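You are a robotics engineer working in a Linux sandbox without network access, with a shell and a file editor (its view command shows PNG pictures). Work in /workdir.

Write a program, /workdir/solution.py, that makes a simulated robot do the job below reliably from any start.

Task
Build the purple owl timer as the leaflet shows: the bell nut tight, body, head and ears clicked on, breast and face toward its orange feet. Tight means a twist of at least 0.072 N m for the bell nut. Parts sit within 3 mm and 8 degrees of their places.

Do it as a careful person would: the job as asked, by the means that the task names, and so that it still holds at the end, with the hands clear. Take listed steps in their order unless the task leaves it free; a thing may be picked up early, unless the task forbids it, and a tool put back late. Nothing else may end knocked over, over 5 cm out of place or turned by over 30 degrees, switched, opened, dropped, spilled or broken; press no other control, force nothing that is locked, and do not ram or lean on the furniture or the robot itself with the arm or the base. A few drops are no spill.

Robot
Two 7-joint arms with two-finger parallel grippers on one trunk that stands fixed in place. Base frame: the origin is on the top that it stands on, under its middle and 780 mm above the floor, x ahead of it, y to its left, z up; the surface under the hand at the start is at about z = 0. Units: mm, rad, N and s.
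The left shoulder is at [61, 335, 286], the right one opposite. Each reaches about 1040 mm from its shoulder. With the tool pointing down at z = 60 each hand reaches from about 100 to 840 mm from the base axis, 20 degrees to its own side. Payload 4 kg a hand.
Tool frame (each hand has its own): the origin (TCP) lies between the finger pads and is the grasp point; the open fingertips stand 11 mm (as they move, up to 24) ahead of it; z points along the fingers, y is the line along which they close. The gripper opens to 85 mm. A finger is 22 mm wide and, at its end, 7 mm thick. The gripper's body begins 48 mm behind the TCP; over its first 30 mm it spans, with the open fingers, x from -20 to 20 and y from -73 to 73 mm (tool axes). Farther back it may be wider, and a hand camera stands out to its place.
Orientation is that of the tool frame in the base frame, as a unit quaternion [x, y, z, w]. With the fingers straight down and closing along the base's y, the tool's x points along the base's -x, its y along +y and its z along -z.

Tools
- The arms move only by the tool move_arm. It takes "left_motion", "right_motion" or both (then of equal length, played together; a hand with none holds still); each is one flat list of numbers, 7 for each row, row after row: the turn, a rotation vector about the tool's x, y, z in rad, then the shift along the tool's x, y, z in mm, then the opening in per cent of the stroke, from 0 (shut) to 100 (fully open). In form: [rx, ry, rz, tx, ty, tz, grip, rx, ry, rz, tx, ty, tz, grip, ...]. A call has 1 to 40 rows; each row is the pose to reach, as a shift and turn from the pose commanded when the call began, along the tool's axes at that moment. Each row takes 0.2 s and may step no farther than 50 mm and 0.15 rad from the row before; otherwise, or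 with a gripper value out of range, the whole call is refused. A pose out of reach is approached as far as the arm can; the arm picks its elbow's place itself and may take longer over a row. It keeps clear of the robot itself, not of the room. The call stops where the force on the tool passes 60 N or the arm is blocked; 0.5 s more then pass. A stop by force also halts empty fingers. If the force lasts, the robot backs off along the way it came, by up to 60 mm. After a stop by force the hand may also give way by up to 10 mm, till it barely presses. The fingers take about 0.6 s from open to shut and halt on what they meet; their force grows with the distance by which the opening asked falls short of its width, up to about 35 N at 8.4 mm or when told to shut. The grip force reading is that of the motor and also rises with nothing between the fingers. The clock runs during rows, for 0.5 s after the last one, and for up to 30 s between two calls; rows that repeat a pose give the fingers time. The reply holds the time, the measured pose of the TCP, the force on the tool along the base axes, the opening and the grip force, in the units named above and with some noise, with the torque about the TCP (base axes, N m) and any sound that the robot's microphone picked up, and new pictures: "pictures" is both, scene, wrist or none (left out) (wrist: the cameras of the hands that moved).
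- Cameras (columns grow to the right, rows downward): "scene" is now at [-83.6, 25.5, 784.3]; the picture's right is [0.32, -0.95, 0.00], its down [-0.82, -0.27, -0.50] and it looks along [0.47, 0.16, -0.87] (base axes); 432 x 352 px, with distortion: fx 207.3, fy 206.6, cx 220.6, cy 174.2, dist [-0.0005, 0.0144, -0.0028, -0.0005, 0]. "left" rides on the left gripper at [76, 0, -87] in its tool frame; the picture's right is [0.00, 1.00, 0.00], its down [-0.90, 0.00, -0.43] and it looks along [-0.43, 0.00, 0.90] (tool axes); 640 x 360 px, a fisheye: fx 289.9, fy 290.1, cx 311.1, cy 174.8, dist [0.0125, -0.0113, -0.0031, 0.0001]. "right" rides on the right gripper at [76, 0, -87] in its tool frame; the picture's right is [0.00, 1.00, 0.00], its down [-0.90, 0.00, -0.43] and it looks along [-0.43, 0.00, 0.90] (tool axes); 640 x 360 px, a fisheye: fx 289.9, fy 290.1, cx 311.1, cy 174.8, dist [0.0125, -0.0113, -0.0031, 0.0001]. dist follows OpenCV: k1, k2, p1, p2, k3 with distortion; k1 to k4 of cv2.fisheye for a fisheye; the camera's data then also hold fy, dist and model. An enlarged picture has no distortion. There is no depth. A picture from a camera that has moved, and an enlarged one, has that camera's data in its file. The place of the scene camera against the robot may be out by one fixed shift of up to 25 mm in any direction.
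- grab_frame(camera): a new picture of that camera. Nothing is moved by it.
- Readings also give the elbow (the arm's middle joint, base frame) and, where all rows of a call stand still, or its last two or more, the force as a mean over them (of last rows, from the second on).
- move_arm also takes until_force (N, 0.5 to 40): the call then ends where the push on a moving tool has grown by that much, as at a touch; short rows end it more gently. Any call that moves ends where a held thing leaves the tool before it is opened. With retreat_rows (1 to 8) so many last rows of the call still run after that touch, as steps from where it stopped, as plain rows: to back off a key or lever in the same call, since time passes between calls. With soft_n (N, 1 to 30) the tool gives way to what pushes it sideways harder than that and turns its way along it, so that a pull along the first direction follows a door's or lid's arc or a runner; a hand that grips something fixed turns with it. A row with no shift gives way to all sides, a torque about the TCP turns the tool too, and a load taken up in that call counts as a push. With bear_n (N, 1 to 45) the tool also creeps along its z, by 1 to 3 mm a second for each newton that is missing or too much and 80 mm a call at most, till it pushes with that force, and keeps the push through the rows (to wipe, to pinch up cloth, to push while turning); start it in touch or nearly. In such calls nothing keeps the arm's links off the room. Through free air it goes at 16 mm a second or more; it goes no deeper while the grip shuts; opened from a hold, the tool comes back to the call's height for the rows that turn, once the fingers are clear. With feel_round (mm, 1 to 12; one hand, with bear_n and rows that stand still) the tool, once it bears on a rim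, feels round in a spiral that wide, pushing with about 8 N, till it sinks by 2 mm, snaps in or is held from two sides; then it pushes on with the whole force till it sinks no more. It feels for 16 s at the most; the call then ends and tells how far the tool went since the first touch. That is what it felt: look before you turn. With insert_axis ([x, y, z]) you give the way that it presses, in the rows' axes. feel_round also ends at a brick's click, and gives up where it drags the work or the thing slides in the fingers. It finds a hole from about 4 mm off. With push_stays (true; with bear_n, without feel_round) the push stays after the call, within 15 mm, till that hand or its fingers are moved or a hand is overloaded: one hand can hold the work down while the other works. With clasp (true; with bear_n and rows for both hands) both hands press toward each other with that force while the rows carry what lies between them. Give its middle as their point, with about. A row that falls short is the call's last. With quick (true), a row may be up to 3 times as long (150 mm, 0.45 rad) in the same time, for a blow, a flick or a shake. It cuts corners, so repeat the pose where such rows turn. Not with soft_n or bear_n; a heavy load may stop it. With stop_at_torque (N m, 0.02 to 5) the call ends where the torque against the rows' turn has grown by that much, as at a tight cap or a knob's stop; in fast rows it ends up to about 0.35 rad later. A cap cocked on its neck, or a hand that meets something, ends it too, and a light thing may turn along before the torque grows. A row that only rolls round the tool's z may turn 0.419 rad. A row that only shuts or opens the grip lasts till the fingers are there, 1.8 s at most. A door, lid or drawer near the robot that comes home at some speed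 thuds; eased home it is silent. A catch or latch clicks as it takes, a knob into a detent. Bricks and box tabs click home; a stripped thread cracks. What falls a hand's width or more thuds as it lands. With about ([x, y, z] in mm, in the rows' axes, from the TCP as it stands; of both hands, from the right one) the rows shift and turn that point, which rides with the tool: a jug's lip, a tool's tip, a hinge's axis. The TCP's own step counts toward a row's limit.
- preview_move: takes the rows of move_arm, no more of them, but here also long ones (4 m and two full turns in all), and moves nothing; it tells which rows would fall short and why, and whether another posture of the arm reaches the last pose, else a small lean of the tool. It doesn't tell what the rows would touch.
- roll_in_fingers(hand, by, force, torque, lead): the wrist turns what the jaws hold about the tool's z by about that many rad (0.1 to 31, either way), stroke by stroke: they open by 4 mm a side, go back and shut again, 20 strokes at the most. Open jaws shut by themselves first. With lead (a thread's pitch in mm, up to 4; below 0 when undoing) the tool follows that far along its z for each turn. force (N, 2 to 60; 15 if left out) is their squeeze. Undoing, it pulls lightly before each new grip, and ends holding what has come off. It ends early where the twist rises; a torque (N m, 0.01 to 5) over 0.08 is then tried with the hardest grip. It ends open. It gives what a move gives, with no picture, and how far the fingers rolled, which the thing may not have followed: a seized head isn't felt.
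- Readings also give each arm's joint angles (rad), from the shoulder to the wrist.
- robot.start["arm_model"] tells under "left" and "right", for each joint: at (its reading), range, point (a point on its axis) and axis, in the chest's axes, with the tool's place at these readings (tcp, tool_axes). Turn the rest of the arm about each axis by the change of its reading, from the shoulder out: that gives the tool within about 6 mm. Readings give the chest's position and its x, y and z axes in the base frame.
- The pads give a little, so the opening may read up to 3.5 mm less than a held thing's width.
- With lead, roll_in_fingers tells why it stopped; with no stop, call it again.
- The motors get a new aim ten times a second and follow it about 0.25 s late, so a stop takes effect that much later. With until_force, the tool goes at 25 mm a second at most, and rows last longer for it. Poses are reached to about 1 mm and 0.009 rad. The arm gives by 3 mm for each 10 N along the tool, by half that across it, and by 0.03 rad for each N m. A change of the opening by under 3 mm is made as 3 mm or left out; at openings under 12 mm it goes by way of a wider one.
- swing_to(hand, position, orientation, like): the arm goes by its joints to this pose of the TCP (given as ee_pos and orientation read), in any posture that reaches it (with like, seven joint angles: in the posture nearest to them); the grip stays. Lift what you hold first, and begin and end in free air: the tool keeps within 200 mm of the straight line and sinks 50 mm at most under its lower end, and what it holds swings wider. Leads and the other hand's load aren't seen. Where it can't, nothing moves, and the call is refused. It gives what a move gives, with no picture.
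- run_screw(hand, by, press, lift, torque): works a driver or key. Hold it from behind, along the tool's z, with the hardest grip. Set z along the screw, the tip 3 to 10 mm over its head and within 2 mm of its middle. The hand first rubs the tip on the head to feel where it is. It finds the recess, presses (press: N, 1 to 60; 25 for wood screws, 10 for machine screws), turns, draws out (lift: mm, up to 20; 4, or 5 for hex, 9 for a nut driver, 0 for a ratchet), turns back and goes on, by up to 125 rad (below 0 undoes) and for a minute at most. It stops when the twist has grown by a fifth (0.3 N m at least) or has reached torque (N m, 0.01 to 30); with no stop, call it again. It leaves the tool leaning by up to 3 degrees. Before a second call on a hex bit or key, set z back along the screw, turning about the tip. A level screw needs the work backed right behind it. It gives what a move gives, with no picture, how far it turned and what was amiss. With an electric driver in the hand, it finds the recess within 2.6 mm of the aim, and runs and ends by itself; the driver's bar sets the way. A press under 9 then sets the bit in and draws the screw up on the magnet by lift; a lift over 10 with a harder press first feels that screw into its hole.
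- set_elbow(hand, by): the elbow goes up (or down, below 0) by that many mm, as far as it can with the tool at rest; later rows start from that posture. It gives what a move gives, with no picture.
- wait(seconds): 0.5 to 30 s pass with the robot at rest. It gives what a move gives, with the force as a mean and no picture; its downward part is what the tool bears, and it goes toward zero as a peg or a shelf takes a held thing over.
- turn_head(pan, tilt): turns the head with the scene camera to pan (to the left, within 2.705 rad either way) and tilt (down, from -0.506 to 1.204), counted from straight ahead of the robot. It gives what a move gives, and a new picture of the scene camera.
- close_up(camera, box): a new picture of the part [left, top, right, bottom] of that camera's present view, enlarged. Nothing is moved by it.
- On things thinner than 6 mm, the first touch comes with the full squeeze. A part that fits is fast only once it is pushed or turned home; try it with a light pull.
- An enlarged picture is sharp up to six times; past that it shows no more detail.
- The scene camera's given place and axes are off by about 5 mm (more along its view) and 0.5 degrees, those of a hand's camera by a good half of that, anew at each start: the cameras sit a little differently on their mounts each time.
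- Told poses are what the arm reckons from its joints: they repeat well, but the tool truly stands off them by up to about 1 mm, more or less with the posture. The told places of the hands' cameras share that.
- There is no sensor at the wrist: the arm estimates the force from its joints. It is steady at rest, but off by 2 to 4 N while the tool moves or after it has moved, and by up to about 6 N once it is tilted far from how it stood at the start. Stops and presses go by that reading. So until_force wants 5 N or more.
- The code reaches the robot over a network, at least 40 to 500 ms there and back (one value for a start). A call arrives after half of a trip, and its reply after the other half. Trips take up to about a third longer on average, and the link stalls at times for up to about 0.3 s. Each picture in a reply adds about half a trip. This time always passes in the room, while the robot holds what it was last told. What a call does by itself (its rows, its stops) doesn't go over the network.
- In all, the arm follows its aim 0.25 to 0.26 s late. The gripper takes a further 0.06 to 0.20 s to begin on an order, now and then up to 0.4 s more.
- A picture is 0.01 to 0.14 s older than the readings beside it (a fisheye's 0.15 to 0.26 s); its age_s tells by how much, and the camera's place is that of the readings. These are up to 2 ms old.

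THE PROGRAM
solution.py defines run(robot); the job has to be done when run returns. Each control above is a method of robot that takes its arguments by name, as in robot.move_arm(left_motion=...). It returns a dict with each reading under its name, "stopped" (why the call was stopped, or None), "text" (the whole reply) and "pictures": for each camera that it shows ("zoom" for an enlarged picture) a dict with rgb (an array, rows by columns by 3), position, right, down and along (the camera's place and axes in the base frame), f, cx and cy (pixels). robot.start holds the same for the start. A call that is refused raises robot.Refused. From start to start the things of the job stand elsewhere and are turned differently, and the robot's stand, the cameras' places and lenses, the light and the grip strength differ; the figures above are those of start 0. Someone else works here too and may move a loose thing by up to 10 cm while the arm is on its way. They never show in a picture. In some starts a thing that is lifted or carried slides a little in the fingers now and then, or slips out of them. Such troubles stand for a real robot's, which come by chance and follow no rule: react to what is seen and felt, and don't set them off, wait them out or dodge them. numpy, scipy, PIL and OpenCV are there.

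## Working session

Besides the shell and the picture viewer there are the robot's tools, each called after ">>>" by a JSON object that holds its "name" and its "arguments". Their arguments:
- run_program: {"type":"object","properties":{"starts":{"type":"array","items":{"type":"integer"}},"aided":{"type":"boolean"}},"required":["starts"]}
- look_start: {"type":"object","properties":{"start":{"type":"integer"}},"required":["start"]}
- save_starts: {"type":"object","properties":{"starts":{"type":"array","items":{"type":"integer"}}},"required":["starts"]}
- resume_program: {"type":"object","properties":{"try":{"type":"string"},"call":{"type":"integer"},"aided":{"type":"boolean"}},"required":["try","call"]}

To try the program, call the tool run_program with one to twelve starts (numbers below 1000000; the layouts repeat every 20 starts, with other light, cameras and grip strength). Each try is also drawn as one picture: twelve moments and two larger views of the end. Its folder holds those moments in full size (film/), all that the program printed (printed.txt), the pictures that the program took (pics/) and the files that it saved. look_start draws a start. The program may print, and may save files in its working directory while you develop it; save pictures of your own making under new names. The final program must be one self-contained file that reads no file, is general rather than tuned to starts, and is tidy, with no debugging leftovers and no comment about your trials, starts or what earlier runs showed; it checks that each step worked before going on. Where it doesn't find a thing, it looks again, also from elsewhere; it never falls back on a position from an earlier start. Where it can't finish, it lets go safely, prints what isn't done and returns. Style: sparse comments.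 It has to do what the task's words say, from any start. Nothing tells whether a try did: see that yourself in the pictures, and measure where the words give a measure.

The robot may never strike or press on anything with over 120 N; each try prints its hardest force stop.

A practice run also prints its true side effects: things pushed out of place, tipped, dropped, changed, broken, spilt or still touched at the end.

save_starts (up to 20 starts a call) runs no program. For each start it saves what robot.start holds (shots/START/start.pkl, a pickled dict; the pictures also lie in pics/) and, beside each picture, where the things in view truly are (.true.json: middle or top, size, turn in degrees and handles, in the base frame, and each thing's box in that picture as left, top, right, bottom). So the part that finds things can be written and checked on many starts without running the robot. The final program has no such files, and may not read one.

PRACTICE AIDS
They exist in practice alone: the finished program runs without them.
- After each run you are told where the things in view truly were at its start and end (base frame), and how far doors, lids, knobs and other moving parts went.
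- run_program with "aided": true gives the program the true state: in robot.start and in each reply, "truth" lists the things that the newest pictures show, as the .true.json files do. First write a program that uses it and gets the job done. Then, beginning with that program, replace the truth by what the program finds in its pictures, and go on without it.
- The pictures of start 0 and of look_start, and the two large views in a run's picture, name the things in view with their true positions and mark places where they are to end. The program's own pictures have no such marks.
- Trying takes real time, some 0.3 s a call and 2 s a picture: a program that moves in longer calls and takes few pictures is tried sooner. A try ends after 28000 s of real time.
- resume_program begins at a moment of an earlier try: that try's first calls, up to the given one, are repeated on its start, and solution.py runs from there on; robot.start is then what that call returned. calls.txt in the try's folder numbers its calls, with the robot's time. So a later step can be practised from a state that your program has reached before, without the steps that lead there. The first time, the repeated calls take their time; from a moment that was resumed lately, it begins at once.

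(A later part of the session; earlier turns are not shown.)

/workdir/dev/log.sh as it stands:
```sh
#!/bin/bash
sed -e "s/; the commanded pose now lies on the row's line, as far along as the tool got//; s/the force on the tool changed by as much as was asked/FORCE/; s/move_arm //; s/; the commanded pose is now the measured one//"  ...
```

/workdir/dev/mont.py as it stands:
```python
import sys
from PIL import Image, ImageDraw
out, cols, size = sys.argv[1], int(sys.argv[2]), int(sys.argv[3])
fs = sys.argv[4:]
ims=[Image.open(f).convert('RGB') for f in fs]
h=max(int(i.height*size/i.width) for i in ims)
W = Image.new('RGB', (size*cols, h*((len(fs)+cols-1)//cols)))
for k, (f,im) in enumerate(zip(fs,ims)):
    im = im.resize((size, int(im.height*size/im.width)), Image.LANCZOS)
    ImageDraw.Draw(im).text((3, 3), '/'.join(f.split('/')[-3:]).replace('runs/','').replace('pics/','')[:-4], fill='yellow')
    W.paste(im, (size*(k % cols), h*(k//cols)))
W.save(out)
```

>>> {"name": "run_program", "arguments": {"starts": [0], "aided": true}}

```text
start 0: the program ran to its end; ended at 1121 s after 448 calls; force stops 1, the hardest at 69 N; side effects: none; picture: runs/016_start0/film.png
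truly, at the start (base frame, mm): gold gear middle [195.0, 222.0, 43.0], turned -90.0 degrees; white gear middle [195.0, 277.0, 43.0], turned -90.0 degrees; red gear middle [195.0, 332.0, 43.0], turned -90.0 degrees; spring barrel middle [205.0, 12.0, 43.0], turned -90.0 degrees; gear bridge middle [215.0, -73.0, 42.0], turned -90.0 degrees; timer bell middle [275.0, 247.0, 41.0], turned -90.0 degrees; owl wing middle [385.0, -93.0, 59.0], turned -90.0 degrees; owl wing middle [385.0, -33.0, 59.0], turned -90.0 degrees; bell nut middle [275.0, 327.0, 42.0], turned -90.0 degrees; owl body middle [375.0, 297.0, 66.0], turned -90.0 degrees; owl head middle [376.0, 176.0, 58.0], turned -90.0 degrees; ear tuft middle [305.0, -43.0, 46.0], turned -90.0 degrees; ear tuft middle [305.0, -95.0, 46.0], turned -90.0 degrees; salt spout flap middle [471.0, -221.0, 137.0], turned to -0.0 degrees (shut 0.0, open 55.0); timer base middle [339.0, 62.0, 66.0], turned -90.0 degrees; salt canister middle [486.0, -218.0, 68.0], turned -43.0 degrees
truly, at the end (base frame, mm): gold gear middle [359.0, 46.0, 64.0], turned -83.0 degrees; white gear middle [367.0, 63.0, 64.0], turned 26.0 degrees; red gear middle [362.0, 78.0, 64.0], turned -98.0 degrees; spring barrel middle [343.0, 62.0, 64.0], turned -84.0 degrees; gear bridge middle [354.0, 62.0, 77.0], turned -88.0 degrees; timer bell middle [344.0, 62.0, 81.0], turned -88.0 degrees; owl wing middle [343.0, 106.0, 91.0], turned 90.0 degrees; owl wing middle [385.0, -33.0, 59.0], turned -90.0 degrees; bell nut middle [343.0, 62.0, 91.0], turned -130.0 degrees; owl body middle [343.0, 62.0, 82.0], turned -90.0 degrees; owl head middle [376.0, 176.0, 58.0], turned -90.0 degrees; ear tuft middle [305.0, -43.0, 46.0], turned -90.0 degrees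; ear tuft middle [305.0, -95.0, 46.0], turned -90.0 degrees; salt spout flap middle [471.0, -221.0, 137.0], turned to -0.0 degrees (shut 0.0, open 55.0); pepper mill head middle [508.0, -490.0, 160.0], turned to 0.0 degrees (shut 0.0, open 360.0); tub lid middle [406.0, -294.0, 52.0], turned -104.0 degrees
truly, parts that move: salt spout flap turns from 0 (shut) to 55 (open) degrees: -0 at the start, -0 to -0 on the way, -0 at the end; pepper mill head turns from 0 (shut) to 360 (open) degrees: 0 at the start, 0 to 0 on the way, 0 at the end
inspect 0.25 [427.9 410.6  69.5] yaw 96.1 lean 115.7
      fit240 inspect 0.31 [477.7 391.9 130.9] yaw 0.0 lean 174.9
      fit241 inspect 0.11 [463.  380.6 130. ] yaw -0.3 lean 179.4
      fit242 inspect 0.25 [386.  396.2  42.8] yaw 172.6 lean 176.3
[432] inspect wing False [456.3 416.6  84.7] yaw 2.7 lean 172.1 TRUE c [343.0, 106.0, 91.0] foot 68.0 yaw 180 tilt 0 (5.5s)
    434 move_arm t=1082.1 l [454.5, 414.0, 127.3] F [-0.2, -0.8, 1.6] w 85.1 
    437 move_arm t=1088.8 l [454.1, 413.9, 126.8] F [-2.2, -0.8, 2.0] w 85.1 
      fit243 inspect 0.18 [478.  394.2  79.6] yaw 0.3 lean 1.9
      fit244 inspect 0.22 [427.1 367.5   1.3] yaw 93.3 lean 3.7
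      fit245 inspect 0.24 [437.4 395.6  63.2] yaw 90.0 lean 5.4
      fit246 inspect 0.16 [466.2 404.8  -2. ] yaw 22.8 lean 88.9
      fit247 inspect 0.29 [454.2 341.2   2. ] yaw 22.8 lean 99.2
      fit248 inspect 0.25 [409.8 426.1  38.8] yaw 163.4 lean 95.4
      fit249 inspect 0.12 [461.7 387.  103.3] yaw -122.0 lean 110.7
      fit250 inspect 0.11 [496.8 360.6 101.4] yaw 46.6 lean 110.6
      fit251 inspect 0.23 [369.8 393.8  36.6] yaw -62.7 lean 121.1
      fit252 inspect 0.29 [462.3 400.7  50.8] yaw 0.0 lean 172.9
      fit253 inspect 0.15 [473.8 369.  119.2] yaw -104.7 lean 178.9
      fit254 inspect 0.19 [444.  385.1 124.3] yaw -177.3 lean 175.6
[438] inspect wing False [454.1 414.   36.7] yaw -168.3 lean 0.0 TRUE c [343.0, 106.0, 91.0] foot 68.0 yaw 180 tilt 0 (5.2s)
    440 move_arm t=1098.9 l [569.7, 260.2, 283.0] F [-0.8, -0.3, 1.1] w 85.1 
    443 move_arm t=1107.1 l [621.9, 286.2, 217.0] F [-3.8, 1.2, 4.1] w 85.7 {'stopped': 'stopped in row 10 (left hand): the force on the tool passed its limit at 69 N (the readings are from after the stop); the commanded pose is now the measured one', 'stops so far': '1, the hardest at 69 N'}
Stopped: the left arm fell short
    444 move_arm t=1108.4 l [622.1, 285.8, 217.2] F [-2.5, 0.0, 4.1] w 85.1 {'stops so far': '1, the hardest at 69 N'}
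    445 move_arm t=1109.2 l [622.1, 285.8, 217.2] F [-2.5, 0.0, 4.0] w 85.1 {'stops so far': '1, the hardest at 69 N'}
    446 move_arm t=1110.2 l [621.2, 286.0, 278.4] F [-1.4, -0.1, 0.2] w 85.1 {'stops so far': '1, the hardest at 69 N'}
    447 move_arm t=1114.0 l [260.2, 667.7, 332.6] F [-1.6, -0.2, -0.3] w 85.1 {'stops so far': '1, the hardest at 69 N'}
    448 swing_to t=1120.5 l [259.8, 670.4, 329.9] F [-1.9, -1.0, 1.0] w 85.1 {'stops so far': '1, the hardest at 69 N'}
Not fitted: wing, head, ear, ear
cpu 351.022753495
```

```bash
cd /workdir; dev/log.sh runs/016_start0 | grep -v "^ *[0-9]* t=.*[0-9] $" | grep -v "fit[0-9]* inspect" | cut -c1-210 | head -190
```

```text
    3 swing_to t=10.8 l [259.9, 669.6, 330.5] F [-0.5, -0.7, -0.9] w 85.1 
    6 swing_to t=23.1 r [399.8, -290.1, 370.1] F [0.0, 1.2, 2.1] w 85.1 
      fit001 calibrate 0.84 [310.4  58.4 134.3] yaw -179.0 lean 179.9 moved [ 3.8  0.1 -0. ]
[34] calibrate left True [0.49 3.37 1.66] [-0.05 -0.12  0.35] (1.0s)
[40] inspect base True [344.9  61.2  36.7] yaw 0.3 lean 0.0 TRUE c [339.0, 62.0, 66.0] foot 36.0 yaw 0 tilt 0 (7.2s)
[40] take_stock 
      base [344.9  61.2  36.7] yaw 0.3 lean 0.0
      white gear [199.9 278.5  36.7] yaw -0.0 lean 0.0
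      red gear [198.  329.9  36.7] yaw -0.0 lean 0.0
      gold gear [198.8 220.1  36.7] yaw -0.0 lean 0.0
      spring barrel [208.    8.5  36.7] yaw -0.0 lean 0.0
      bridge [206.2 -77.3  36.7] yaw 0.8 lean 0.0
      bell [279.  245.5  36.7] yaw -0.0 lean 0.0
      bell nut [279.8 329.5  36.7] yaw -0.0 lean 0.0
      body [380.5 297.8  36.7] yaw 0.7 lean 0.0
      wing [388.  -97.   36.7] yaw 0.6 lean 0.0
      wing [387.5 -37.6  36.7] yaw -0.8 lean 0.0
      head [384.4 174.7  36.7] yaw 0.3 lean 0.0
      ear [306.4 -98.6  36.7] yaw -0.0 lean 0.0
      ear [307.4 -47.4  36.7] yaw -0.0 lean 0.0 (89.2s)
    43 swing_to t=130.7 l [259.7, 670.1, 329.9] F [-1.4, -1.2, -0.5] w 85.1 
      fit005 calibrate 0.82 [306.1  62.7 141.7] yaw 179.9 lean 179.7 moved [ 0.4  0.4 -1.2]
[47] calibrate right True [ 0.02  1.21 -1.02] [0.17 0.19 0.02] (1.0s)
[48] plan white gear 9.8 right [199.86 278.54  65.57  -2.72   0.  ] [368.37  61.29  92.57  -0.73   0.  ] 5 (12, np.float64(8.5), np.float64(0.0), 0, 4) (3.0s)
      fit006 measure 0.67 [194.5 277.   36.7] yaw -0.0 lean 0.0 moved [-5.3 -1.5  0. ]
[50] measure white gear True [194.5 277.   36.7] yaw -0.0 lean 0.0 TRUE c [195.0, 277.0, 43.0] foot 36.0 yaw 0 tilt 0 (0.2s)
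      fit007 in_hand 0.54 [193.1 276.3  34. ] yaw -0.0 lean 4.1 moved [-0.7 -0.4 -3.4]
[54] in_hand white gear gain -0.01 off [-0.7 -0.4 -3.4] thinks [194.7 276.6  36.7] yaw 0.0 lean 0.0 TRUE c [195.0, 277.0, 43.0] foot 36.0 yaw 1 tilt 1 (0.3s)
      fit008 measure 0.72 [344.9  61.9  36.7] yaw -0.2 lean 0.0 moved [-0.   0.7  0. ]
[56] measure base True [344.9  61.9  36.7] yaw -0.2 lean 0.0 TRUE c [339.0, 62.0, 66.0] foot 36.0 yaw 0 tilt 0 (0.2s)
      fit009 in_hand 0.33 [367.9  61.6  84.2] yaw 114.0 lean 3.5 moved [-0.2  0.2  0.8]
[58] in_hand white gear gain 0.01 off [ 0.5 -0.3 -2.6] thinks [367.5  62.2  86.4] yaw 114.0 lean 0.2 TRUE c [367.0, 63.0, 92.0] foot 86.0 yaw 115 tilt 1 (0.2s)
[60] insert white gear left [0.1 0.8 4.3] (0.5s)
      fit010 measure 0.71 [343.3  61.4  36.7] yaw -1.1 lean 0.0 moved [-1.6 -0.5  0. ]
[64] measure base True [343.3  61.4  36.7] yaw -1.1 lean 0.0 TRUE c [338.0, 61.0, 66.0] foot 36.0 yaw -1 tilt 0 (0.4s)
      fit011 sits 0.55 [367.1  61.7  58.7] yaw -1.1 lean 0.0 moved [0.3 0.8 0. ]
[65] sits white gear True TRUE c [368.0, 62.0, 65.0] foot 58.0 yaw 113 tilt 0 (0.6s)
[66] plan red gear 7.1 right [197.97 329.93  65.57  -1.68   0.  ] [362.27  76.85 100.57  -1.69   0.  ] 13 (12, np.float64(8.5), np.float64(0.0), 0, 4) (2.9s)
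      fit012 measure 0.74 [193.9 332.   36.7] yaw -0.0 lean 0.0 moved [-4.1  2.1  0. ]
[68] measure red gear True [193.9 332.   36.7] yaw -0.0 lean 0.0 TRUE c [195.0, 332.0, 43.0] foot 36.0 yaw 0 tilt 0 (0.2s)
      fit013 in_hand 0.47 [193.3 331.6  35.7] yaw -0.0 lean 1.0 moved [ 0.  -0.4 -1.5]
[72] in_hand red gear gain 0.04 off [ 0.  -0.4 -1.5] thinks [193.8 332.1  36.7] yaw -0.0 lean 0.0 TRUE c [194.0, 332.0, 43.0] foot 36.0 yaw -1 tilt 0 (0.3s)
      fit014 measure 0.70 [343.3  61.2  36.7] yaw -0.9 lean 0.0 moved [ 0.  -0.2  0. ]
[74] measure base True [343.3  61.2  36.7] yaw -0.9 lean 0.0 TRUE c [338.0, 61.0, 66.0] foot 36.0 yaw -1 tilt 0 (0.4s)
      fit015 in_hand 0.44 [362.1  76.4  85.7] yaw -1.0 lean 1.2 moved [-0.  -0.1 -0.1]
[76] in_hand red gear gain -0.00 off [ 0.  -0.4 -1.6] thinks [362.6  77.1  87. ] yaw -0.8 lean 0.3 TRUE c [363.0, 77.0, 93.0] foot 86.0 yaw -2 tilt 0 (0.3s)
[78] insert red gear left [ 0.3  0.4 11.8] (0.8s)
      fit016 measure 0.67 [343.3  61.6  36.7] yaw -0.8 lean 0.0 moved [-0.   0.4  0. ]
[82] measure base True [343.3  61.6  36.7] yaw -0.8 lean 0.0 TRUE c [338.0, 61.0, 66.0] foot 36.0 yaw -1 tilt 0 (0.4s)
      fit017 sits 0.59 [361.8  77.5  58.6] yaw -0.8 lean 0.2 moved [-0.4  0.4 -0.1]
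[83] sits red gear True TRUE c [363.0, 77.0, 65.0] foot 58.0 yaw -10 tilt 0 (0.7s)
[84] plan gold gear 5.6 right [198.78 220.11  65.57  -1.47   0.  ] [358.02  44.48 100.57  -1.48   0.  ] 13 (12, np.float64(8.5), np.float64(0.0), 0, 4) (2.8s)
      fit018 measure 0.59 [194.5 221.9  36.7] yaw -0.0 lean 0.0 moved [-4.2  1.8  0. ]
[86] measure gold gear True [194.5 221.9  36.7] yaw -0.0 lean 0.0 TRUE c [195.0, 222.0, 43.0] foot 36.0 yaw 0 tilt 0 (0.2s)
      fit019 in_hand 0.54 [193.9 221.   35.4] yaw -0.0 lean 0.8 moved [ 0.1 -0.7 -1.6]
[90] in_hand gold gear gain 0.02 off [ 0.1 -0.7 -1.6] thinks [194.4 221.9  36.7] yaw -0.0 lean 0.0 TRUE c [194.0, 222.0, 43.0] foot 36.0 yaw 1 tilt 1 (0.3s)
      fit020 measure 0.72 [343.4  61.3  36.7] yaw -1.0 lean 0.0 moved [ 0.2 -0.3  0. ]
[92] measure base True [343.4  61.3  36.7] yaw -1.0 lean 0.0 TRUE c [338.0, 61.0, 66.0] foot 36.0 yaw -1 tilt 0 (0.3s)
      fit021 in_hand 0.60 [357.6  43.2  85.6] yaw -0.9 lean 0.5 moved [-0.   0.   0.1]
[94] in_hand gold gear gain 0.00 off [ 0.1 -0.6 -1.6] thinks [358.3  44.2  86.8] yaw -0.9 lean 0.3 TRUE c [358.0, 44.0, 93.0] foot 86.0 yaw 0 tilt 1 (0.3s)
[96] insert gold gear left [ 0.7  0.7 11.7] (0.6s)
      fit022 measure 0.70 [343.4  61.4  36.7] yaw -1.3 lean 0.0 moved [0.  0.1 0. ]
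[100] measure base True [343.4  61.4  36.7] yaw -1.3 lean 0.0 TRUE c [338.0, 61.0, 66.0] foot 36.0 yaw -1 tilt 0 (0.4s)
      fit023 sits 0.64 [358.4  44.3  57.4] yaw -1.3 lean 0.2 moved [ 0.4  0.2 -1.3]
[101] sits gold gear True TRUE c [359.0, 45.0, 65.0] foot 58.0 yaw 5 tilt 0 (0.6s)
[102] plan spring barrel 4.0 right [208.02   8.51  66.83  -3.25   0.  ] [343.44  61.39 100.83  -3.27   0.  ] 12 (22, np.float64(10.0), np.float64(0.0), 0, 4) (3.0s)
      fit024 measure 0.77 [204.1  12.4  36.7] yaw -0.0 lean 0.0 moved [-3.9  3.9  0. ]
[104] measure spring barrel True [204.1  12.4  36.7] yaw -0.0 lean 0.0 TRUE c [205.0, 12.0, 43.0] foot 36.0 yaw 0 tilt 0 (0.3s)
      fit025 in_hand 0.61 [204.2  12.8  36.7] yaw -0.1 lean 0.4 moved [ 0.6 -0.1 -0.6]
[108] in_hand spring barrel gain 0.37 off [ 0.6 -0.1 -0.6] thinks [204.2  12.8  36.7] yaw -0.0 lean 0.0 TRUE c [205.0, 12.0, 43.0] foot 36.0 yaw 0 tilt 0 (0.3s)
      fit026 measure 0.72 [343.4  61.7  36.7] yaw -0.7 lean 0.0 moved [-0.1  0.3  0. ]
[110] measure base True [343.4  61.7  36.7] yaw -0.7 lean 0.0 TRUE c [338.0, 61.0, 66.0] foot 36.0 yaw -1 tilt 0 (0.5s)
      fit027 in_hand 0.68 [343.7  61.6 105.1] yaw -1.6 lean 1.1 moved [ 0.1  0.  -0.2]
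[112] in_hand spring barrel gain -0.00 off [ 0.6 -0.1 -0.8] thinks [343.7  61.5 105.3] yaw -1.6 lean 0.0 TRUE c [345.0, 61.0, 111.0] foot 105.0 yaw -1 tilt 0 (0.3s)
[114] insert spring barrel left [ 0.3  0.1 10. ] (0.9s)
      fit028 measure 0.70 [343.7  62.2  36.7] yaw -0.8 lean 0.0 moved [0.3 0.5 0. ]
[118] measure base True [343.7  62.2  36.7] yaw -0.8 lean 0.0 TRUE c [338.0, 62.0, 66.0] foot 36.0 yaw -1 tilt 0 (0.5s)
      fit029 sits 0.68 [342.9  62.5  56.5] yaw -0.8 lean 0.1 moved [-0.8  0.3 -2.2]
[119] sits spring barrel True TRUE c [344.0, 62.0, 65.0] foot 58.0 yaw 3 tilt 0 (0.7s)
[120] plan bridge 3.2 right [206.22 -77.31  65.5   -3.21   0.  ] [343.7   62.17 100.5   -3.24   0.  ] 0 (17, np.float64(8.5), np.float64(0.0), 0, 4) (0.3s)
      fit030 measure 0.70 [204.5 -72.5  36.7] yaw 0.1 lean 0.0 moved [-1.7  4.8  0. ]
[122] measure bridge True [204.5 -72.5  36.7] yaw 0.1 lean 0.0 TRUE c [215.0, -73.0, 42.0] foot 36.0 yaw 0 tilt 0 (0.5s)
      fit031 in_hand 0.62 [203.9 -72.4  35.2] yaw -0.2 lean 0.4 moved [-0.1  0.1 -2. ]
[126] in_hand bridge gain 0.17 off [-0.1  0.1 -2. ] thinks [204.5 -72.6  36.7] yaw 0.1 lean 0.0 TRUE c [216.0, -73.0, 42.0] foot 36.0 yaw 0 tilt 0 (0.5s)
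      fit032 measure 0.72 [343.6  61.9  36.7] yaw -0.9 lean 0.0 moved [-0.1 -0.3  0. ]
[128] measure base True [343.6  61.9  36.7] yaw -0.9 lean 0.0 TRUE c [338.0, 62.0, 66.0] foot 36.0 yaw -1 tilt 0 (0.6s)
      fit033 in_hand 0.66 [343.9  62.  104.7] yaw -1.0 lean 0.8 moved [ 0.4 -0.1  1.1]
[130] in_hand bridge gain 0.02 off [ 0.3  0.  -0.9] thinks [344.4  61.8 105.3] yaw -0.9 lean 0.0 TRUE c [356.0, 61.0, 111.0] foot 104.0 yaw -1 tilt 0 (0.6s)
[132] insert bridge left [ 0.1  0.6 -0.1] (1.3s)
      fit034 measure 0.71 [343.5  62.2  36.7] yaw -0.7 lean 0.0 moved [-0.1  0.4  0. ]
[136] measure base True [343.5  62.2  36.7] yaw -0.7 lean 0.0 TRUE c [338.0, 62.0, 66.0] foot 36.0 yaw -1 tilt 0 (0.7s)
      fit035 sits 0.73 [343.6  62.7  71.6] yaw -0.7 lean 0.1 moved [ 0.1  0.5 -0.2]
[137] sits bridge True TRUE c [355.0, 61.0, 77.0] foot 71.0 yaw -1 tilt 0 (1.1s)
[138] plan bell 2.6 right [279.01 245.5   60.29  -3.25   0.  ] [343.5   62.24  99.89  -3.26   0.  ] 0 (42, np.float64(5.3), np.float64(0.0), 0, 4) (3.1s)
      fit036 measure 0.61 [274.9 246.9  36.7] yaw -0.0 lean 0.0 moved [-4.1  1.4  0. ]
[140] measure bell True [274.9 246.9  36.7] yaw -0.0 lean 0.0 TRUE c [275.0, 247.0, 41.0] foot 36.0 yaw 0 tilt 0 (0.3s)
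      fit037 in_hand 0.61 [274.3 246.4  36.2] yaw -0.0 lean 0.3 moved [ 0.2 -0.1 -0.8]
[144] in_hand bell gain 0.02 off [ 0.2 -0.1 -0.8] thinks [274.8 246.3  36.7] yaw -0.0 lean 0.0 TRUE c [275.0, 246.0, 41.0] foot 36.0 yaw 0 tilt 0 (0.3s)
      fit038 measure 0.73 [343.5  62.2  36.7] yaw -0.7 lean 0.0 moved [ 0.  -0.1  0. ]
[146] measure base True [343.5  62.2  36.7] yaw -0.7 lean 0.0 TRUE c [338.0, 62.0, 66.0] foot 36.0 yaw -1 tilt 0 (0.6s)
      fit039 in_hand 0.56 [342.4  61.9 103.8] yaw -0.5 lean 0.3 moved [-1.1  0.1 -1.3]
[148] in_hand bell gain -0.01 off [-0.8 -0.  -2.1] thinks [344.2  61.5 105.3] yaw -0.5 lean 0.1 TRUE c [344.0, 61.0, 110.0] foot 105.0 yaw 0 tilt 0 (0.6s)
[150] insert bell left [0.6 0.1 0.2] (1.2s)
      fit040 measure 0.69 [343.6  62.1  36.7] yaw -0.4 lean 0.0 moved [ 0.1 -0.1  0. ]
[154] measure base False [343.5  62.2  36.7] yaw -0.7 lean 0.0 TRUE c [338.0, 62.0, 66.0] foot 36.0 yaw -1 tilt 0 (0.5s)
      fit041 sits 0.57 [343.7  62.3  76. ] yaw -0.7 lean 0.4 moved [ 0.2  0.1 -0.3]
[155] sits bell True TRUE c [344.0, 62.0, 81.0] foot 76.0 yaw 0 tilt 0 (0.9s)
[156] plan bell nut 6.5 right [279.81 329.48  62.99  -3.14   0.  ] [343.51  62.19 112.59  -3.15   0.  ] 0 (17.6, np.float64(6.0), 0, 0, 4) (0.2s)
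      fit042 measure 0.49 [274.6 327.4  36.7] yaw -0.0 lean 0.0 moved [-5.2 -2.1  0. ]
[158] measure bell nut True [274.6 327.4  36.7] yaw -0.0 lean 0.0 TRUE c [275.0, 327.0, 42.0] foot 36.0 yaw 0 tilt 0 (0.2s)
      fit043 in_hand 0.47 [272.5 328.2  34.9] yaw -0.1 lean 1.4 moved [-1.2 -0.1 -2.2]
[162] in_hand bell nut gain 0.02 off [-1.2 -0.1 -2.3] thinks [274.6 327.9  36.7] yaw -0.0 lean 0.0 TRUE c [275.0, 328.0, 42.0] foot 36.0 yaw 0 tilt 1 (0.3s)
      fit044 measure 0.72 [343.6  62.1  36.7] yaw -0.9 lean 0.0 moved [ 0.1 -0.1  0. ]
[164] measure base False [343.5  62.2  36.7] yaw -0.7 lean 0.0 TRUE c [338.0, 62.0, 66.0] foot 36.0 yaw -1 tilt 0 (0.6s)
      fit045 in_hand 0.44 [341.4  62.6 103.3] yaw -1.4 lean 1.4 moved [-0.5  0.1 -0.3]
[166] in_hand bell nut gain 0.00 off [-1.6  0.1 -2.6] thinks [343.7  62.4 105.3] yaw -1.4 lean 0.1 TRUE c [344.0, 62.0, 111.0] foot 105.0 yaw -20 tilt 1 (0.4s)
    168 t=323.1 r [344.5, 62.4, 119.1] F [0.6, 2.1, 2.5] w 17.6 {'stopped': "stopped in row 9 (right hand): FORCE"}
    169 t=324.4 r [344.5, 62.4, 119.1] F [0.7, 2.2, 2.3] w 17.6 {'stopped': "stopped in row 3 (right hand): FORCE"}
[169] insert bell nut left [0.4 0.2 5.3] (1.0s)
    170 roll_in_fingers t=386.4 r [343.0, 62.2, 117.0] F [2.1, 2.9, 0.3] w 27.5 {'fingers rolled': 15.184, 'strokes': 6}
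    172 roll_in_fingers t=459.4 r [343.6, 61.5, 114.4] F [2.0, 2.6, 1.1] w 26.5 {'fingers rolled': 15.708, 'strokes': 6}
    174 roll_in_fingers t=510.5 r [342.4, 62.1, 115.4] F [0.7, 2.8, 1.5] w 26.5 {'stopped': 'the twist at the wrist rose to the torque asked for', 'fingers rolled': 6.964, 'strokes': 5}
    176 roll_in_fingers t=522.8 r [344.1, 61.4, 116.1] F [0.2, 3.4, 1.3] w 26.5 {'stopped': 'the twist at the wrist rose to the torque asked for', 'fingers rolled': 0.035, 'strokes': 2}
      fit046 measure 0.73 [342.9  62.4  36.7] yaw 0.5 lean 0.0 moved [-0.6  0.2  0. ]
[180] measure base False [343.5  62.2  36.7] yaw -0.7 lean 0.0 TRUE c [338.0, 62.0, 66.0] foot 36.0 yaw 1 tilt 0 (0.6s)
      fit047 sits 0.57 [342.7  62.1  85.5] yaw -0.7 lean 0.8 moved [-0.8 -0.1 -0.8]
[181] sits bell nut True TRUE c [344.0, 62.0, 91.0] foot 85.0 yaw -41 tilt 0 (0.9s)
    184 swing_to t=536.8 r [400.0, -290.4, 369.6] F [-0.3, 2.1, 1.8] w 70.4 
[185] plan body 3.2 left [380.47 297.78 108.95  -2.08   0.  ] [343.51  62.19 124.95  -2.11   0.  ] 0 (54, np.float64(56.0), np.float64(0.0), 0, 4) (0.8s)
      fit048 measure 0.70 [375.9 296.6  36.7] yaw 0.0 lean 0.0 moved [-4.5 -1.2  0. ]
[187] measure body True [375.9 296.6  36.7] yaw 0.0 lean 0.0 TRUE c [375.0, 297.0, 66.0] foot 36.0 yaw 0 tilt 0 (0.6s)
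      fit049 in_hand 0.69 [375.7 296.2  36.2] yaw 0.2 lean 0.1 moved [-0.  -0.  -0.4]
[191] in_hand body gain 0.00 off [ 0.  -0.  -0.4] thinks [375.6 296.8  36.7] yaw 0.0 lean 0.0 TRUE c [375.0, 297.0, 66.0] foot 36.0 yaw 0 tilt 0 (0.4s)
      fit050 measure 0.72 [343.7  61.1  36.7] yaw 0.2 lean 0.0 moved [ 0.2 -1.1  0. ]
[193] measure base False [343.5  62.2  36.7] yaw -0.7 lean 0.0 TRUE c [338.0, 62.0, 66.0] foot 36.0 yaw 1 tilt 0 (0.6s)
      fit051 in_hand 0.70 [343.9  61.3 104.1] yaw -0.6 lean 0.2 moved [-0.1 -0.1 -0.1]
[195] in_hand body gain 0.00 off [-0.1 -0.2 -0.5] thinks [343.8  62.3 104.6] yaw -0.9 lean 0.2 TRUE c [344.0, 62.0, 134.0] foot 103.0 yaw -1 tilt 0 (0.5s)
    197 t=562.4 l [343.8, 62.1, 125.7] F [-0.8, -0.3, 1.0] w 54.0 {'stopped': "stopped in row 23 (left hand): FORCE"}
[198] insert body left [ 0.9 -0.5  1. ] (1.3s)
    199 t=566.8 l [343.9, 61.9, 120.7] F [-4.8, 5.2, 34.5] w 54.4 {'heard': 'snap'}
    202 t=571.3 l [343.7, 63.1, 128.1] F [-1.5, -1.5, -1.7] w 60.5 {'stopped': 'stopped in row 3 (left hand): the held thing left the tool'}
      fit052 measure 0.60 [343.4  62.2  36.7] yaw 1.5 lean 0.0 moved [-0.1  0.   0. ]
[204] measure base False [343.5  62.2  36.7] yaw -0.7 lean 0.0 TRUE c [337.0, 62.0, 66.0] foot 36.0 yaw 2 tilt 0 (0.6s)
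      fit053 sits 0.71 [343.3  61.8  52.4] yaw 0.5 lean 0.1 moved [-0.2 -0.3 -0.4]
[205] sits body True TRUE c [343.0, 63.0, 82.0] foot 52.0 yaw 0 tilt 0 (1.1s)
[206] plan wing 6.3 left [387.98 -97.02  95.01  -3.13   0.  ] [344.08 106.78 127.01  -3.15   0.  ] 0 (6, np.float64(38.0), np.float64(0.0), 0, 4) (0.1s)
      fit054 measure 0.67 [385.5 -94.   36.7] yaw 0.4 lean 0.0 moved [-2.5  3.   0. ]
[208] measure wing True [385.5 -94.   36.7] yaw 0.4 lean 0.0 TRUE c [385.0, -93.0, 59.0] foot 36.0 yaw 0 tilt 0 (0.8s)
      fit055 in_hand 0.52 [385.8 -94.2  32.2] yaw 0.4 lean 6.6 moved [ 0.7  0.4 -4.7]
[212] in_hand wing gain 0.05 off [ 0.7  0.4 -4.7] thinks [385.5 -94.1  36.7] yaw 0.4 lean 0.0 TRUE c [385.0, -94.0, 59.0] foot 36.0 yaw 1 tilt 1 (0.3s)
      fit056 measure 0.72 [343.1  61.7  52.7] yaw 0.4 lean 0.0 moved [-0.4 -0.4  0. ]
[214] measure body True [343.1  61.7  52.7] yaw 0.4 lean 0.0 TRUE c [343.0, 63.0, 82.0] foot 52.0 yaw 0 tilt 0 (0.7s)
      fit057 in_hand 0.52 [346.4 106.3 102.4] yaw 0.0 lean 10.8 moved [ 2.7  0.  -1.8]
[216] in_hand wing gain 0.15 off [ 3.4  0.4 -6.5] thinks [343.4 106.4 108.7] yaw 0.1 lean 0.1 TRUE c [342.0, 107.0, 131.0] foot 108.0 yaw 0 tilt 1 (0.4s)
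    218 t=596.5 l [345.0, 106.3, 135.6] F [-1.5, -1.6, 2.4] w 5.9 {'stopped': "stopped in row 16 (left hand): FORCE"}
    219 t=597.8 l [345.2, 106.3, 135.6] F [-1.2, -2.2, 2.1] w 5.9 {'stopped': "stopped in row 3 (left hand): FORCE"}
      fit058 in_hand 0.57 [344.8 105.8  75. ] yaw 0.0 lean 13.0 moved [ 1.1 -0.1 -3.5]
[221] in_hand wing gain 0.12 off [ 1.9  0.3 -8.1] thinks [343.2 106.1  83. ] yaw 0.1 lean 0.6 TRUE c [341.0, 107.0, 107.0] foot 84.0 yaw 0 tilt 3 (0.4s)
    223 t=603.0 l [350.3, 106.4, 134.3] F [-2.8, -0.3, 2.8] w 5.9 {'stopped': "stopped in row 6 (left hand): FORCE"}
    224 t=604.2 l [351.2, 106.4, 134.3] F [-2.1, -1.4, 2.8] w 5.9 {'stopped': "stopped in row 3 (left hand): FORCE"}
[224] insert wing left [ 0.2 -0.2  2.5] (1.5s)
      fit059 measure 0.74 [343.5  61.9  52.7] yaw 0.1 lean 0.0 moved [0.4 0.2 0. ]
[228] measure body True [343.5  61.9  52.7] yaw 0.1 lean 0.0 TRUE c [343.0, 63.0, 82.0] foot 52.0 yaw 0 tilt 0 (0.6s)
      fit060 sits 0.30 [344.1 106.2  56.6] yaw 0.3 lean 0.6 moved [  0.7  -0.3 -12.1]
[229] sits wing False TRUE c [413.0, 129.0, 39.0] foot 36.0 yaw 260 tilt 90 (0.9s)
the wing is not on its seat; trying again
[240] inspect wing True [437.  126.8  38.2] yaw -141.5 lean 87.6 TRUE c [413.0, 129.0, 39.0] foot 36.0 yaw 260 tilt 90 (10.8s)
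[240] find wing [437.  126.8  38.2] yaw -141.5 lean 87.6 TRUE c [413.0, 129.0, 39.0] foot 36.0 yaw 260 tilt 90 (16.3s)
[240] plan wing NONE (0.9s)
[240] plan wing NONE (0.9s)
[240] plan wing NONE (0.8s)
[240] plan wing NONE (0.8s)
    243 swing_to t=653.9 l [260.3, 670.0, 329.4] F [-0.6, -0.9, -0.1] w 85.1 
[244] plan wing 13.6 right [422.97 127.69  61.19  -3.21  -0.04] [257.97 149.61  62.1   -1.57   0.  ] 0 (26, 22, np.float64(-1.5707963267948966), -7, 1.5) (1.0s)
      fit073 measure 0.57 [437.1 127.7  38.2] yaw -141.4 lean 87.6 moved [0.1 1.  0. ]
[246] measure wing True [437.1 127.7  38.2] yaw -141.4 lean 87.6 TRUE c [413.0, 129.0, 39.0] foot 36.0 yaw 260 tilt 90 (0.8s)
      fit074 in_hand 0.65 [433.5 128.8  37.5] yaw 152.4 lean 91.2 moved [-2.8  0.2 -0.9]
[250] in_hand wing gain 0.37 off [-2.8  0.2 -0.9] thinks [437.2 128.6  38.2] yaw -141.4 lean 87.6 TRUE c [413.0, 130.0, 39.0] foot 36.0 yaw 8 tilt 90 (0.3s)
[260] inspect wing True [258.3 164.9  42. ] yaw 169.2 lean 94.8 TRUE c [259.0, 141.0, 39.0] foot 36.0 yaw 30 tilt 90 (3.0s)
    263 swing_to t=698.9 r [400.4, -290.1, 370.2] F [1.2, 0.6, 1.3] w 85.1 
[264] plan wing 14.8 left [258.48 135.93  62.54  -4.71  -0.61] [343.38 129.42  95.85  -4.71   1.05] 0 (26, 22, np.float64(1.0471975511965976), 7, 1.5) (1.1s)
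      fit079 measure 0.54 [259.  164.6  42. ] yaw 168.3 lean 94.8 moved [ 0.6 -0.3  0. ]
[267] measure wing True [259.  164.6  42. ] yaw 168.3 lean 94.8 TRUE c [259.0, 141.0, 39.0] foot 36.0 yaw 30 tilt 90 (1.1s)
      fit080 in_hand 0.52 [258.5 163.4  38.7] yaw 46.8 lean 89.1 moved [ 0.2 -0.5 -3.5]
[271] in_hand wing gain 0.14 off [ 0.2 -0.5 -3.5] thinks [259.  164.6  42. ] yaw 168.3 lean 94.8 TRUE c [259.0, 141.0, 39.0] foot 36.0 yaw 77 tilt 90 (0.3s)
      fit081 measure 0.67 [343.4  64.   52.7] yaw -0.0 lean 0.0 moved [-0.1  2.1  0. ]
[273] measure body False [343.5  61.9  52.7] yaw 0.1 lean 0.0 TRUE c [343.0, 63.0, 82.0] foot 52.0 yaw 0 tilt 0 (0.6s)
      fit082 in_hand 0.56 [343.4 105.1 108.7] yaw 0.4 lean 6.3 moved [ 0.   0.1 -0. ]
[275] in_hand wing gain 0.02 off [ 0.2 -3.4  0.8] thinks [343.4 107.5 108.8] yaw 0.2 lean 0.2 TRUE c [343.0, 107.0, 133.0] foot 109.0 yaw 179 tilt 5 (0.5s)
    277 t=726.3 l [343.8, 130.1, 102.6] F [0.9, -2.5, 1.3] w 25.9 {'stopped': "stopped in row 16 (left hand): FORCE"}
```

```bash
cd /workdir; dev/log.sh runs/016_start0 | grep -v "^ *[0-9]* t=.*[0-9] $" | grep -v "fit[0-9]* inspect" | cut -c1-200 | sed -n 191,225p; cd runs/016_start0; python ../../dev/mont.py /tmp/m.png 4 450 fit007.jpg fit009.jpg fit043.jpg fit055.jpg fit057.jpg fit058.jpg fit073.jpg fit082.jpg
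```

```text
    278 t=727.7 l [343.5, 130.5, 102.4] F [0.6, -2.2, 1.7] w 25.9 {'stopped': "stopped in row 3 (left hand): FORCE"}
      fit083 in_hand 0.60 [343.1 105.   84.3] yaw 0.3 lean 6.4 moved [0.  0.2 0. ]
[280] in_hand wing gain 0.00 off [ 0.2 -3.3  0.8] thinks [343.4 107.4  84.1] yaw 0.3 lean 0.3 TRUE c [343.0, 106.0, 108.0] foot 85.0 yaw 179 tilt 5 (0.5s)
    282 t=732.5 l [343.9, 130.4, 102.7] F [0.6, -2.3, 0.8] w 25.9 {'stopped': "stopped in row 6 (left hand): FORCE"}
    283 t=733.8 l [343.9, 130.7, 102.6] F [0.3, -1.7, 0.5] w 25.9 {'stopped': "stopped in row 3 (left hand): FORCE"}
      fit084 in_hand 0.61 [343.4 105.4  83. ] yaw 0.3 lean 6.5 moved [ 0.   0.1 -0. ]
[285] in_hand wing gain 0.01 off [ 0.2 -3.3  0.8] thinks [343.7 107.9  83.2] yaw 0.3 lean 0.4 TRUE c [343.0, 107.0, 107.0] foot 84.0 yaw 179 tilt 5 (0.5s)
    287 t=738.4 l [343.6, 130.4, 102.7] F [1.3, -3.0, 0.6] w 25.9 {'stopped': "stopped in row 5 (left hand): FORCE"}
    288 t=739.7 l [343.7, 130.8, 102.6] F [1.1, -2.5, 0.8] w 25.9 {'stopped': "stopped in row 3 (left hand): FORCE"}
      fit085 in_hand 0.61 [343.2 105.   84.1] yaw -0.2 lean 6.0 moved [ 0.   0.1 -0. ]
[290] in_hand wing gain 0.02 off [ 0.1 -3.3  0.7] thinks [343.4 107.1  84. ] yaw -0.2 lean 0.1 TRUE c [343.0, 106.0, 108.0] foot 84.0 yaw 178 tilt 5 (0.5s)
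    292 t=744.4 l [343.7, 128.6, 102.9] F [0.0, -1.7, -0.2] w 25.9 {'stopped': "stopped in row 6 (left hand): FORCE"}
    293 t=745.6 l [343.8, 128.6, 102.9] F [0.4, -2.1, -0.5] w 25.9 {'stopped': "stopped in row 3 (left hand): FORCE"}
      fit086 in_hand 0.59 [342.8 102.6  84.1] yaw -0.2 lean 6.2 moved [0.  0.1 0.1]
[295] in_hand wing gain 0.00 off [ 0.1 -3.3  0.9] thinks [342.8 105.1  84.1] yaw -0.2 lean 0.1 TRUE c [343.0, 104.0, 108.0] foot 85.0 yaw 178 tilt 5 (0.5s)
    297 t=750.5 l [342.2, 129.1, 102.9] F [1.4, -3.6, -0.1] w 25.9 {'stopped': "stopped in row 6 (left hand): FORCE"}
    298 t=751.7 l [342.1, 129.3, 102.9] F [0.6, -2.6, 0.5] w 25.9 {'stopped': "stopped in row 3 (left hand): FORCE"}
      fit087 in_hand 0.60 [341.7 104.2  83.4] yaw -0.2 lean 6.0 moved [0.  0.1 0. ]
[300] in_hand wing gain 0.03 off [ 0.1 -3.3  0.8] thinks [341.7 106.7  83.5] yaw -0.2 lean 0.1 TRUE c [341.0, 105.0, 107.0] foot 84.0 yaw 178 tilt 5 (0.4s)
    302 t=756.5 l [344.9, 128.4, 102.9] F [1.1, -2.8, 1.5] w 25.9 {'stopped': "stopped in row 6 (left hand): FORCE"}
    303 t=757.7 l [344.9, 128.7, 102.8] F [1.8, -2.7, 0.8] w 25.9 {'stopped': "stopped in row 3 (left hand): FORCE"}
      fit088 in_hand 0.60 [344.1 104.1  83.8] yaw -0.1 lean 6.1 moved [-0.   0.1 -0. ]
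[305] in_hand wing gain 0.02 off [ 0.1 -3.4  0.7] thinks [344.4 106.3  83.8] yaw -0.2 lean 0.1 TRUE c [344.0, 105.0, 108.0] foot 84.0 yaw 178 tilt 5 (0.5s)
[307] insert wing left [ 0.   0.1 -1.4] (4.1s)
      fit089 measure 0.66 [343.4  63.8  52.7] yaw 0.3 lean 0.0 moved [-0.1  1.9  0. ]
[311] measure body True [343.4  63.8  52.7] yaw 0.3 lean 0.0 TRUE c [343.0, 62.0, 82.0] foot 52.0 yaw 0 tilt 0 (0.7s)
      fit090 sits 0.64 [342.9 108.6  68.3] yaw 0.5 lean 0.6 moved [-0.3  0.2 -0.4]
[312] sits wing True TRUE c [343.0, 106.0, 91.0] foot 68.0 yaw 180 tilt 0 (1.0s)
[313] plan wing 6.3 left [387.54 -37.6   95.01  -3.16   0.  ] [343.59  19.2  127.01  -3.14   0.  ] 0 (6, np.float64(38.0), np.float64(0.0), 0, 4) (0.2s)
the left arm fell short; trying again
[325] inspect wing False [498.4  -8.8  55.8] yaw 149.1 lean 105.7 TRUE c [385.0, -33.0, 59.0] foot 36.0 yaw 0 tilt 0 (4.9s)
[331] inspect wing False [317.1  37.1  82.5] yaw 136.3 lean 172.0 TRUE c [343.0, 106.0, 91.0] foot 68.0 yaw 180 tilt 0 (8.5s)
[340] inspect wing False [496.2 -63.7  41.5] yaw 151.6 lean 75.5 TRUE c [385.0, -33.0, 59.0] foot 36.0 yaw 0 tilt 0 (3.2s)
[346] inspect wing False [486.3 -31.8  36.7] yaw 70.9 lean 0.0 TRUE c [385.0, -33.0, 59.0] foot 36.0 yaw 0 tilt 0 (5.2s)
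[358] inspect wing False [ 247.3 -147.5   83.4] yaw -179.8 lean 177.9 TRUE c [385.0, -33.0, 59.0] foot 36.0 yaw 0 tilt 0 (8.3s)
```

View /tmp/m.png

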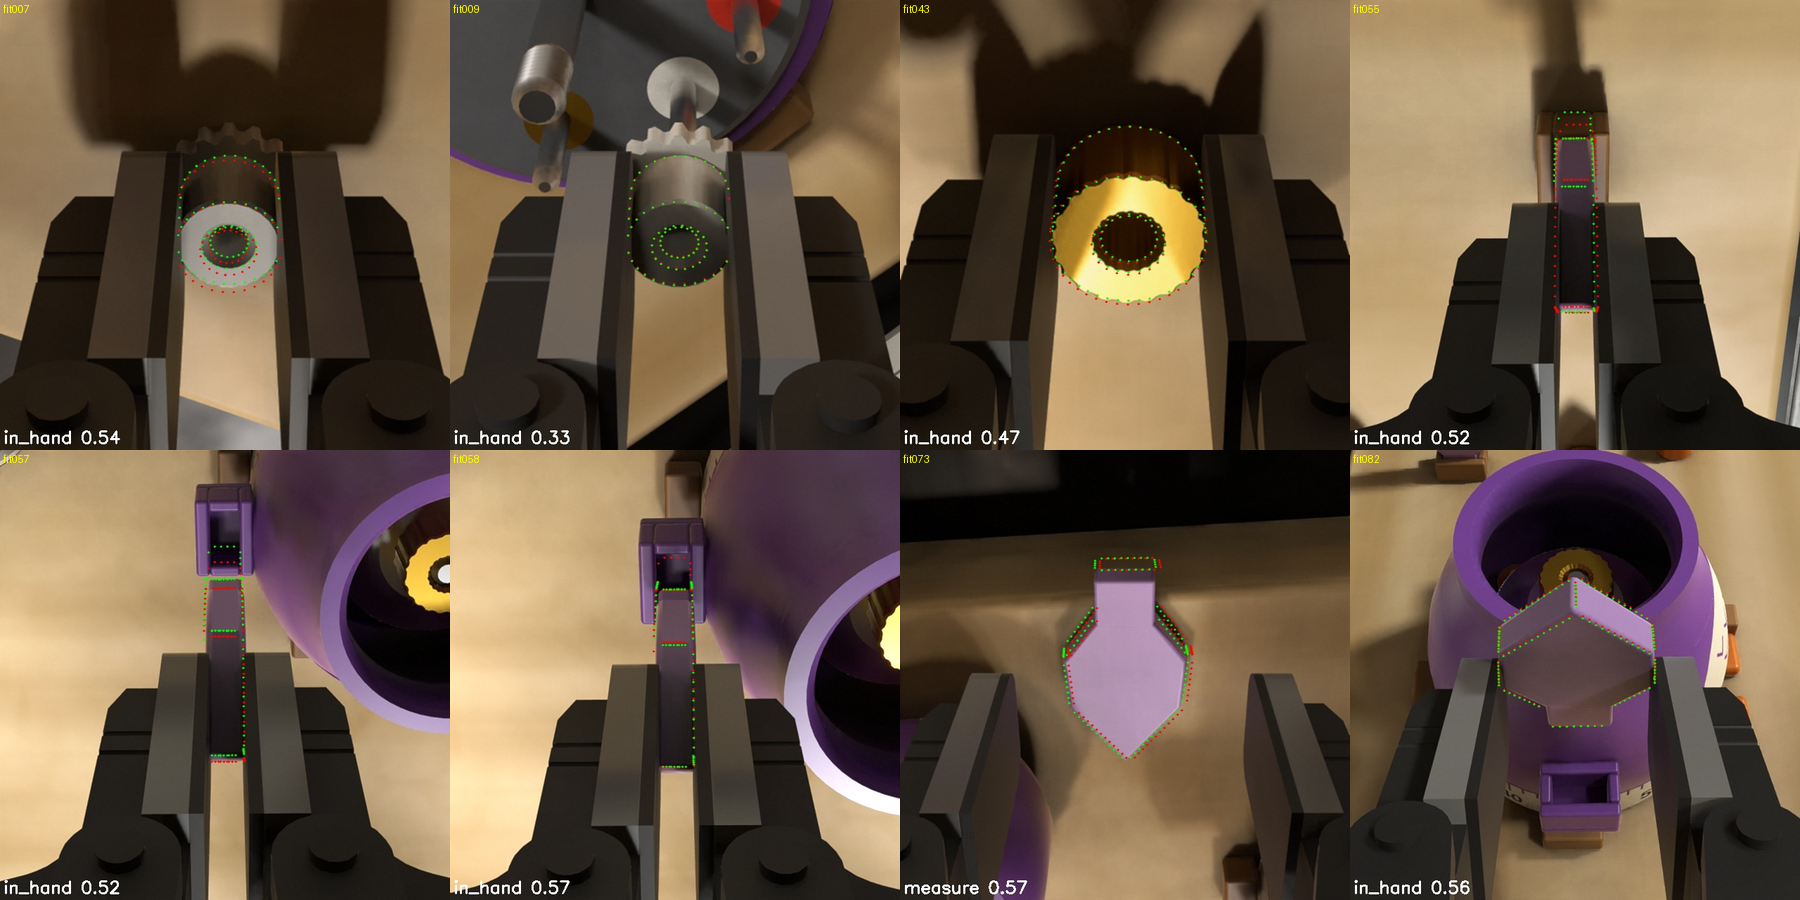

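```bash
cd /workdir; dev/log.sh runs/016_start0 | sed -n '/^\[312\]/,/^\[325\]/p' | cut -c1-220 | head -20; grep -n "^31[0-9]" runs/016_start0/calls.txt | cut -c1-200; python - <<'E'
import json,glob
for f in sorted(glob.glob('/workdir/runs/016_start0/pics/31*.json'))[:2]: print(f, open(f).read()[:300])
E
```

```text
[312] sits wing True TRUE c [343.0, 106.0, 91.0] foot 68.0 yaw 180 tilt 0 (1.0s)
[313] plan wing 6.3 left [387.54 -37.6   95.01  -3.16   0.  ] [343.59  19.2  127.01  -3.14   0.  ] 0 (6, np.float64(38.0), np.float64(0.0), 0, 4) (0.2s)
    314 t=773.5 l [353.9, 97.3, 140.7] F [-0.5, -0.3, -0.8] w 19.6 
the left arm fell short; trying again
    315 t=774.7 l [353.9, 97.3, 140.8] F [-0.1, -0.8, -0.6] w 25.6 
    316 t=776.1 l [353.9, 96.7, 207.7] F [-0.9, -0.4, -1.6] w 25.6 
    318 t=780.2 l [387.5, -38.2, 282.4] F [-0.8, 1.0, -0.1] w 85.1 
    321 t=788.0 l [491.9, -30.9, 127.9] F [-2.5, -1.5, 4.2] w 85.7 
    324 t=794.6 l [492.3, -30.1, 126.9] F [-0.1, 0.3, -0.3] w 85.1 
      fit091 inspect 0.23 [484.1 -34.7  -1.1] yaw 91.4 lean 0.9
      fit092 inspect 0.19 [538.7   8.3   1.6] yaw 164.0 lean 1.2
      fit093 inspect 0.22 [450.9 -35.1  73.1] yaw -0.7 lean 0.7
      fit094 inspect 0.17 [511.3 -60.   37.7] yaw -92.1 lean 86.0
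      fit095 inspect 0.33 [566.9  38.6  26.4] yaw 56.9 lean 91.5
      fit096 inspect 0.13 [432.8 -12.4  81.5] yaw 125.4 lean 89.8
      fit097 inspect 0.22 [487.6 -45.2  49.9] yaw -41.0 lean 117.7
      fit098 inspect 0.26 [534.2 -22.2  36.9] yaw 29.8 lean 115.4
      fit099 inspect 0.12 [432.8 -43.5  93.3] yaw -61.3 lean 110.4
      fit100 inspect 0.27 [485.2 -35.1  36.6] yaw -91.3 lean 174.9
      fit101 inspect 0.16 [531.7   7.1  42.3] yaw -164.9 lean 176.5
310:310 768.4 s move_arm
311:311 768.5 s close_up
312:312 769.4 s close_up
313:313 770.1 s preview_move
314:314 773.5 s move_arm
315:315 774.7 s move_arm
316:316 776.1 s move_arm
317:317 776.3 s preview_move
318:318 780.2 s move_arm
319:319 780.4 s close_up
/workdir/runs/016_start0/pics/310_zoom.json {"position": [344.0, 168.0, 243.3], "right": [-1.0, 0.0065, 0.0006], "down": [0.005, 0.8187, -0.5742], "along": [-0.0043, -0.5742, -0.8187], "f": 1070.5, "cx": 322.5, "cy": 206.0, "age_s": 0.22}
/workdir/runs/016_start0/pics/315_zoom.json {"position": [343.5, 168.2, 218.6], "right": [-1.0, 0.007, -0.0011], "down": [0.0063, 0.8168, -0.577], "along": [-0.0031, -0.577, -0.8168], "f": 1070.5, "cx": 322.5, "cy": 206.0, "age_s": 0.244}
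```

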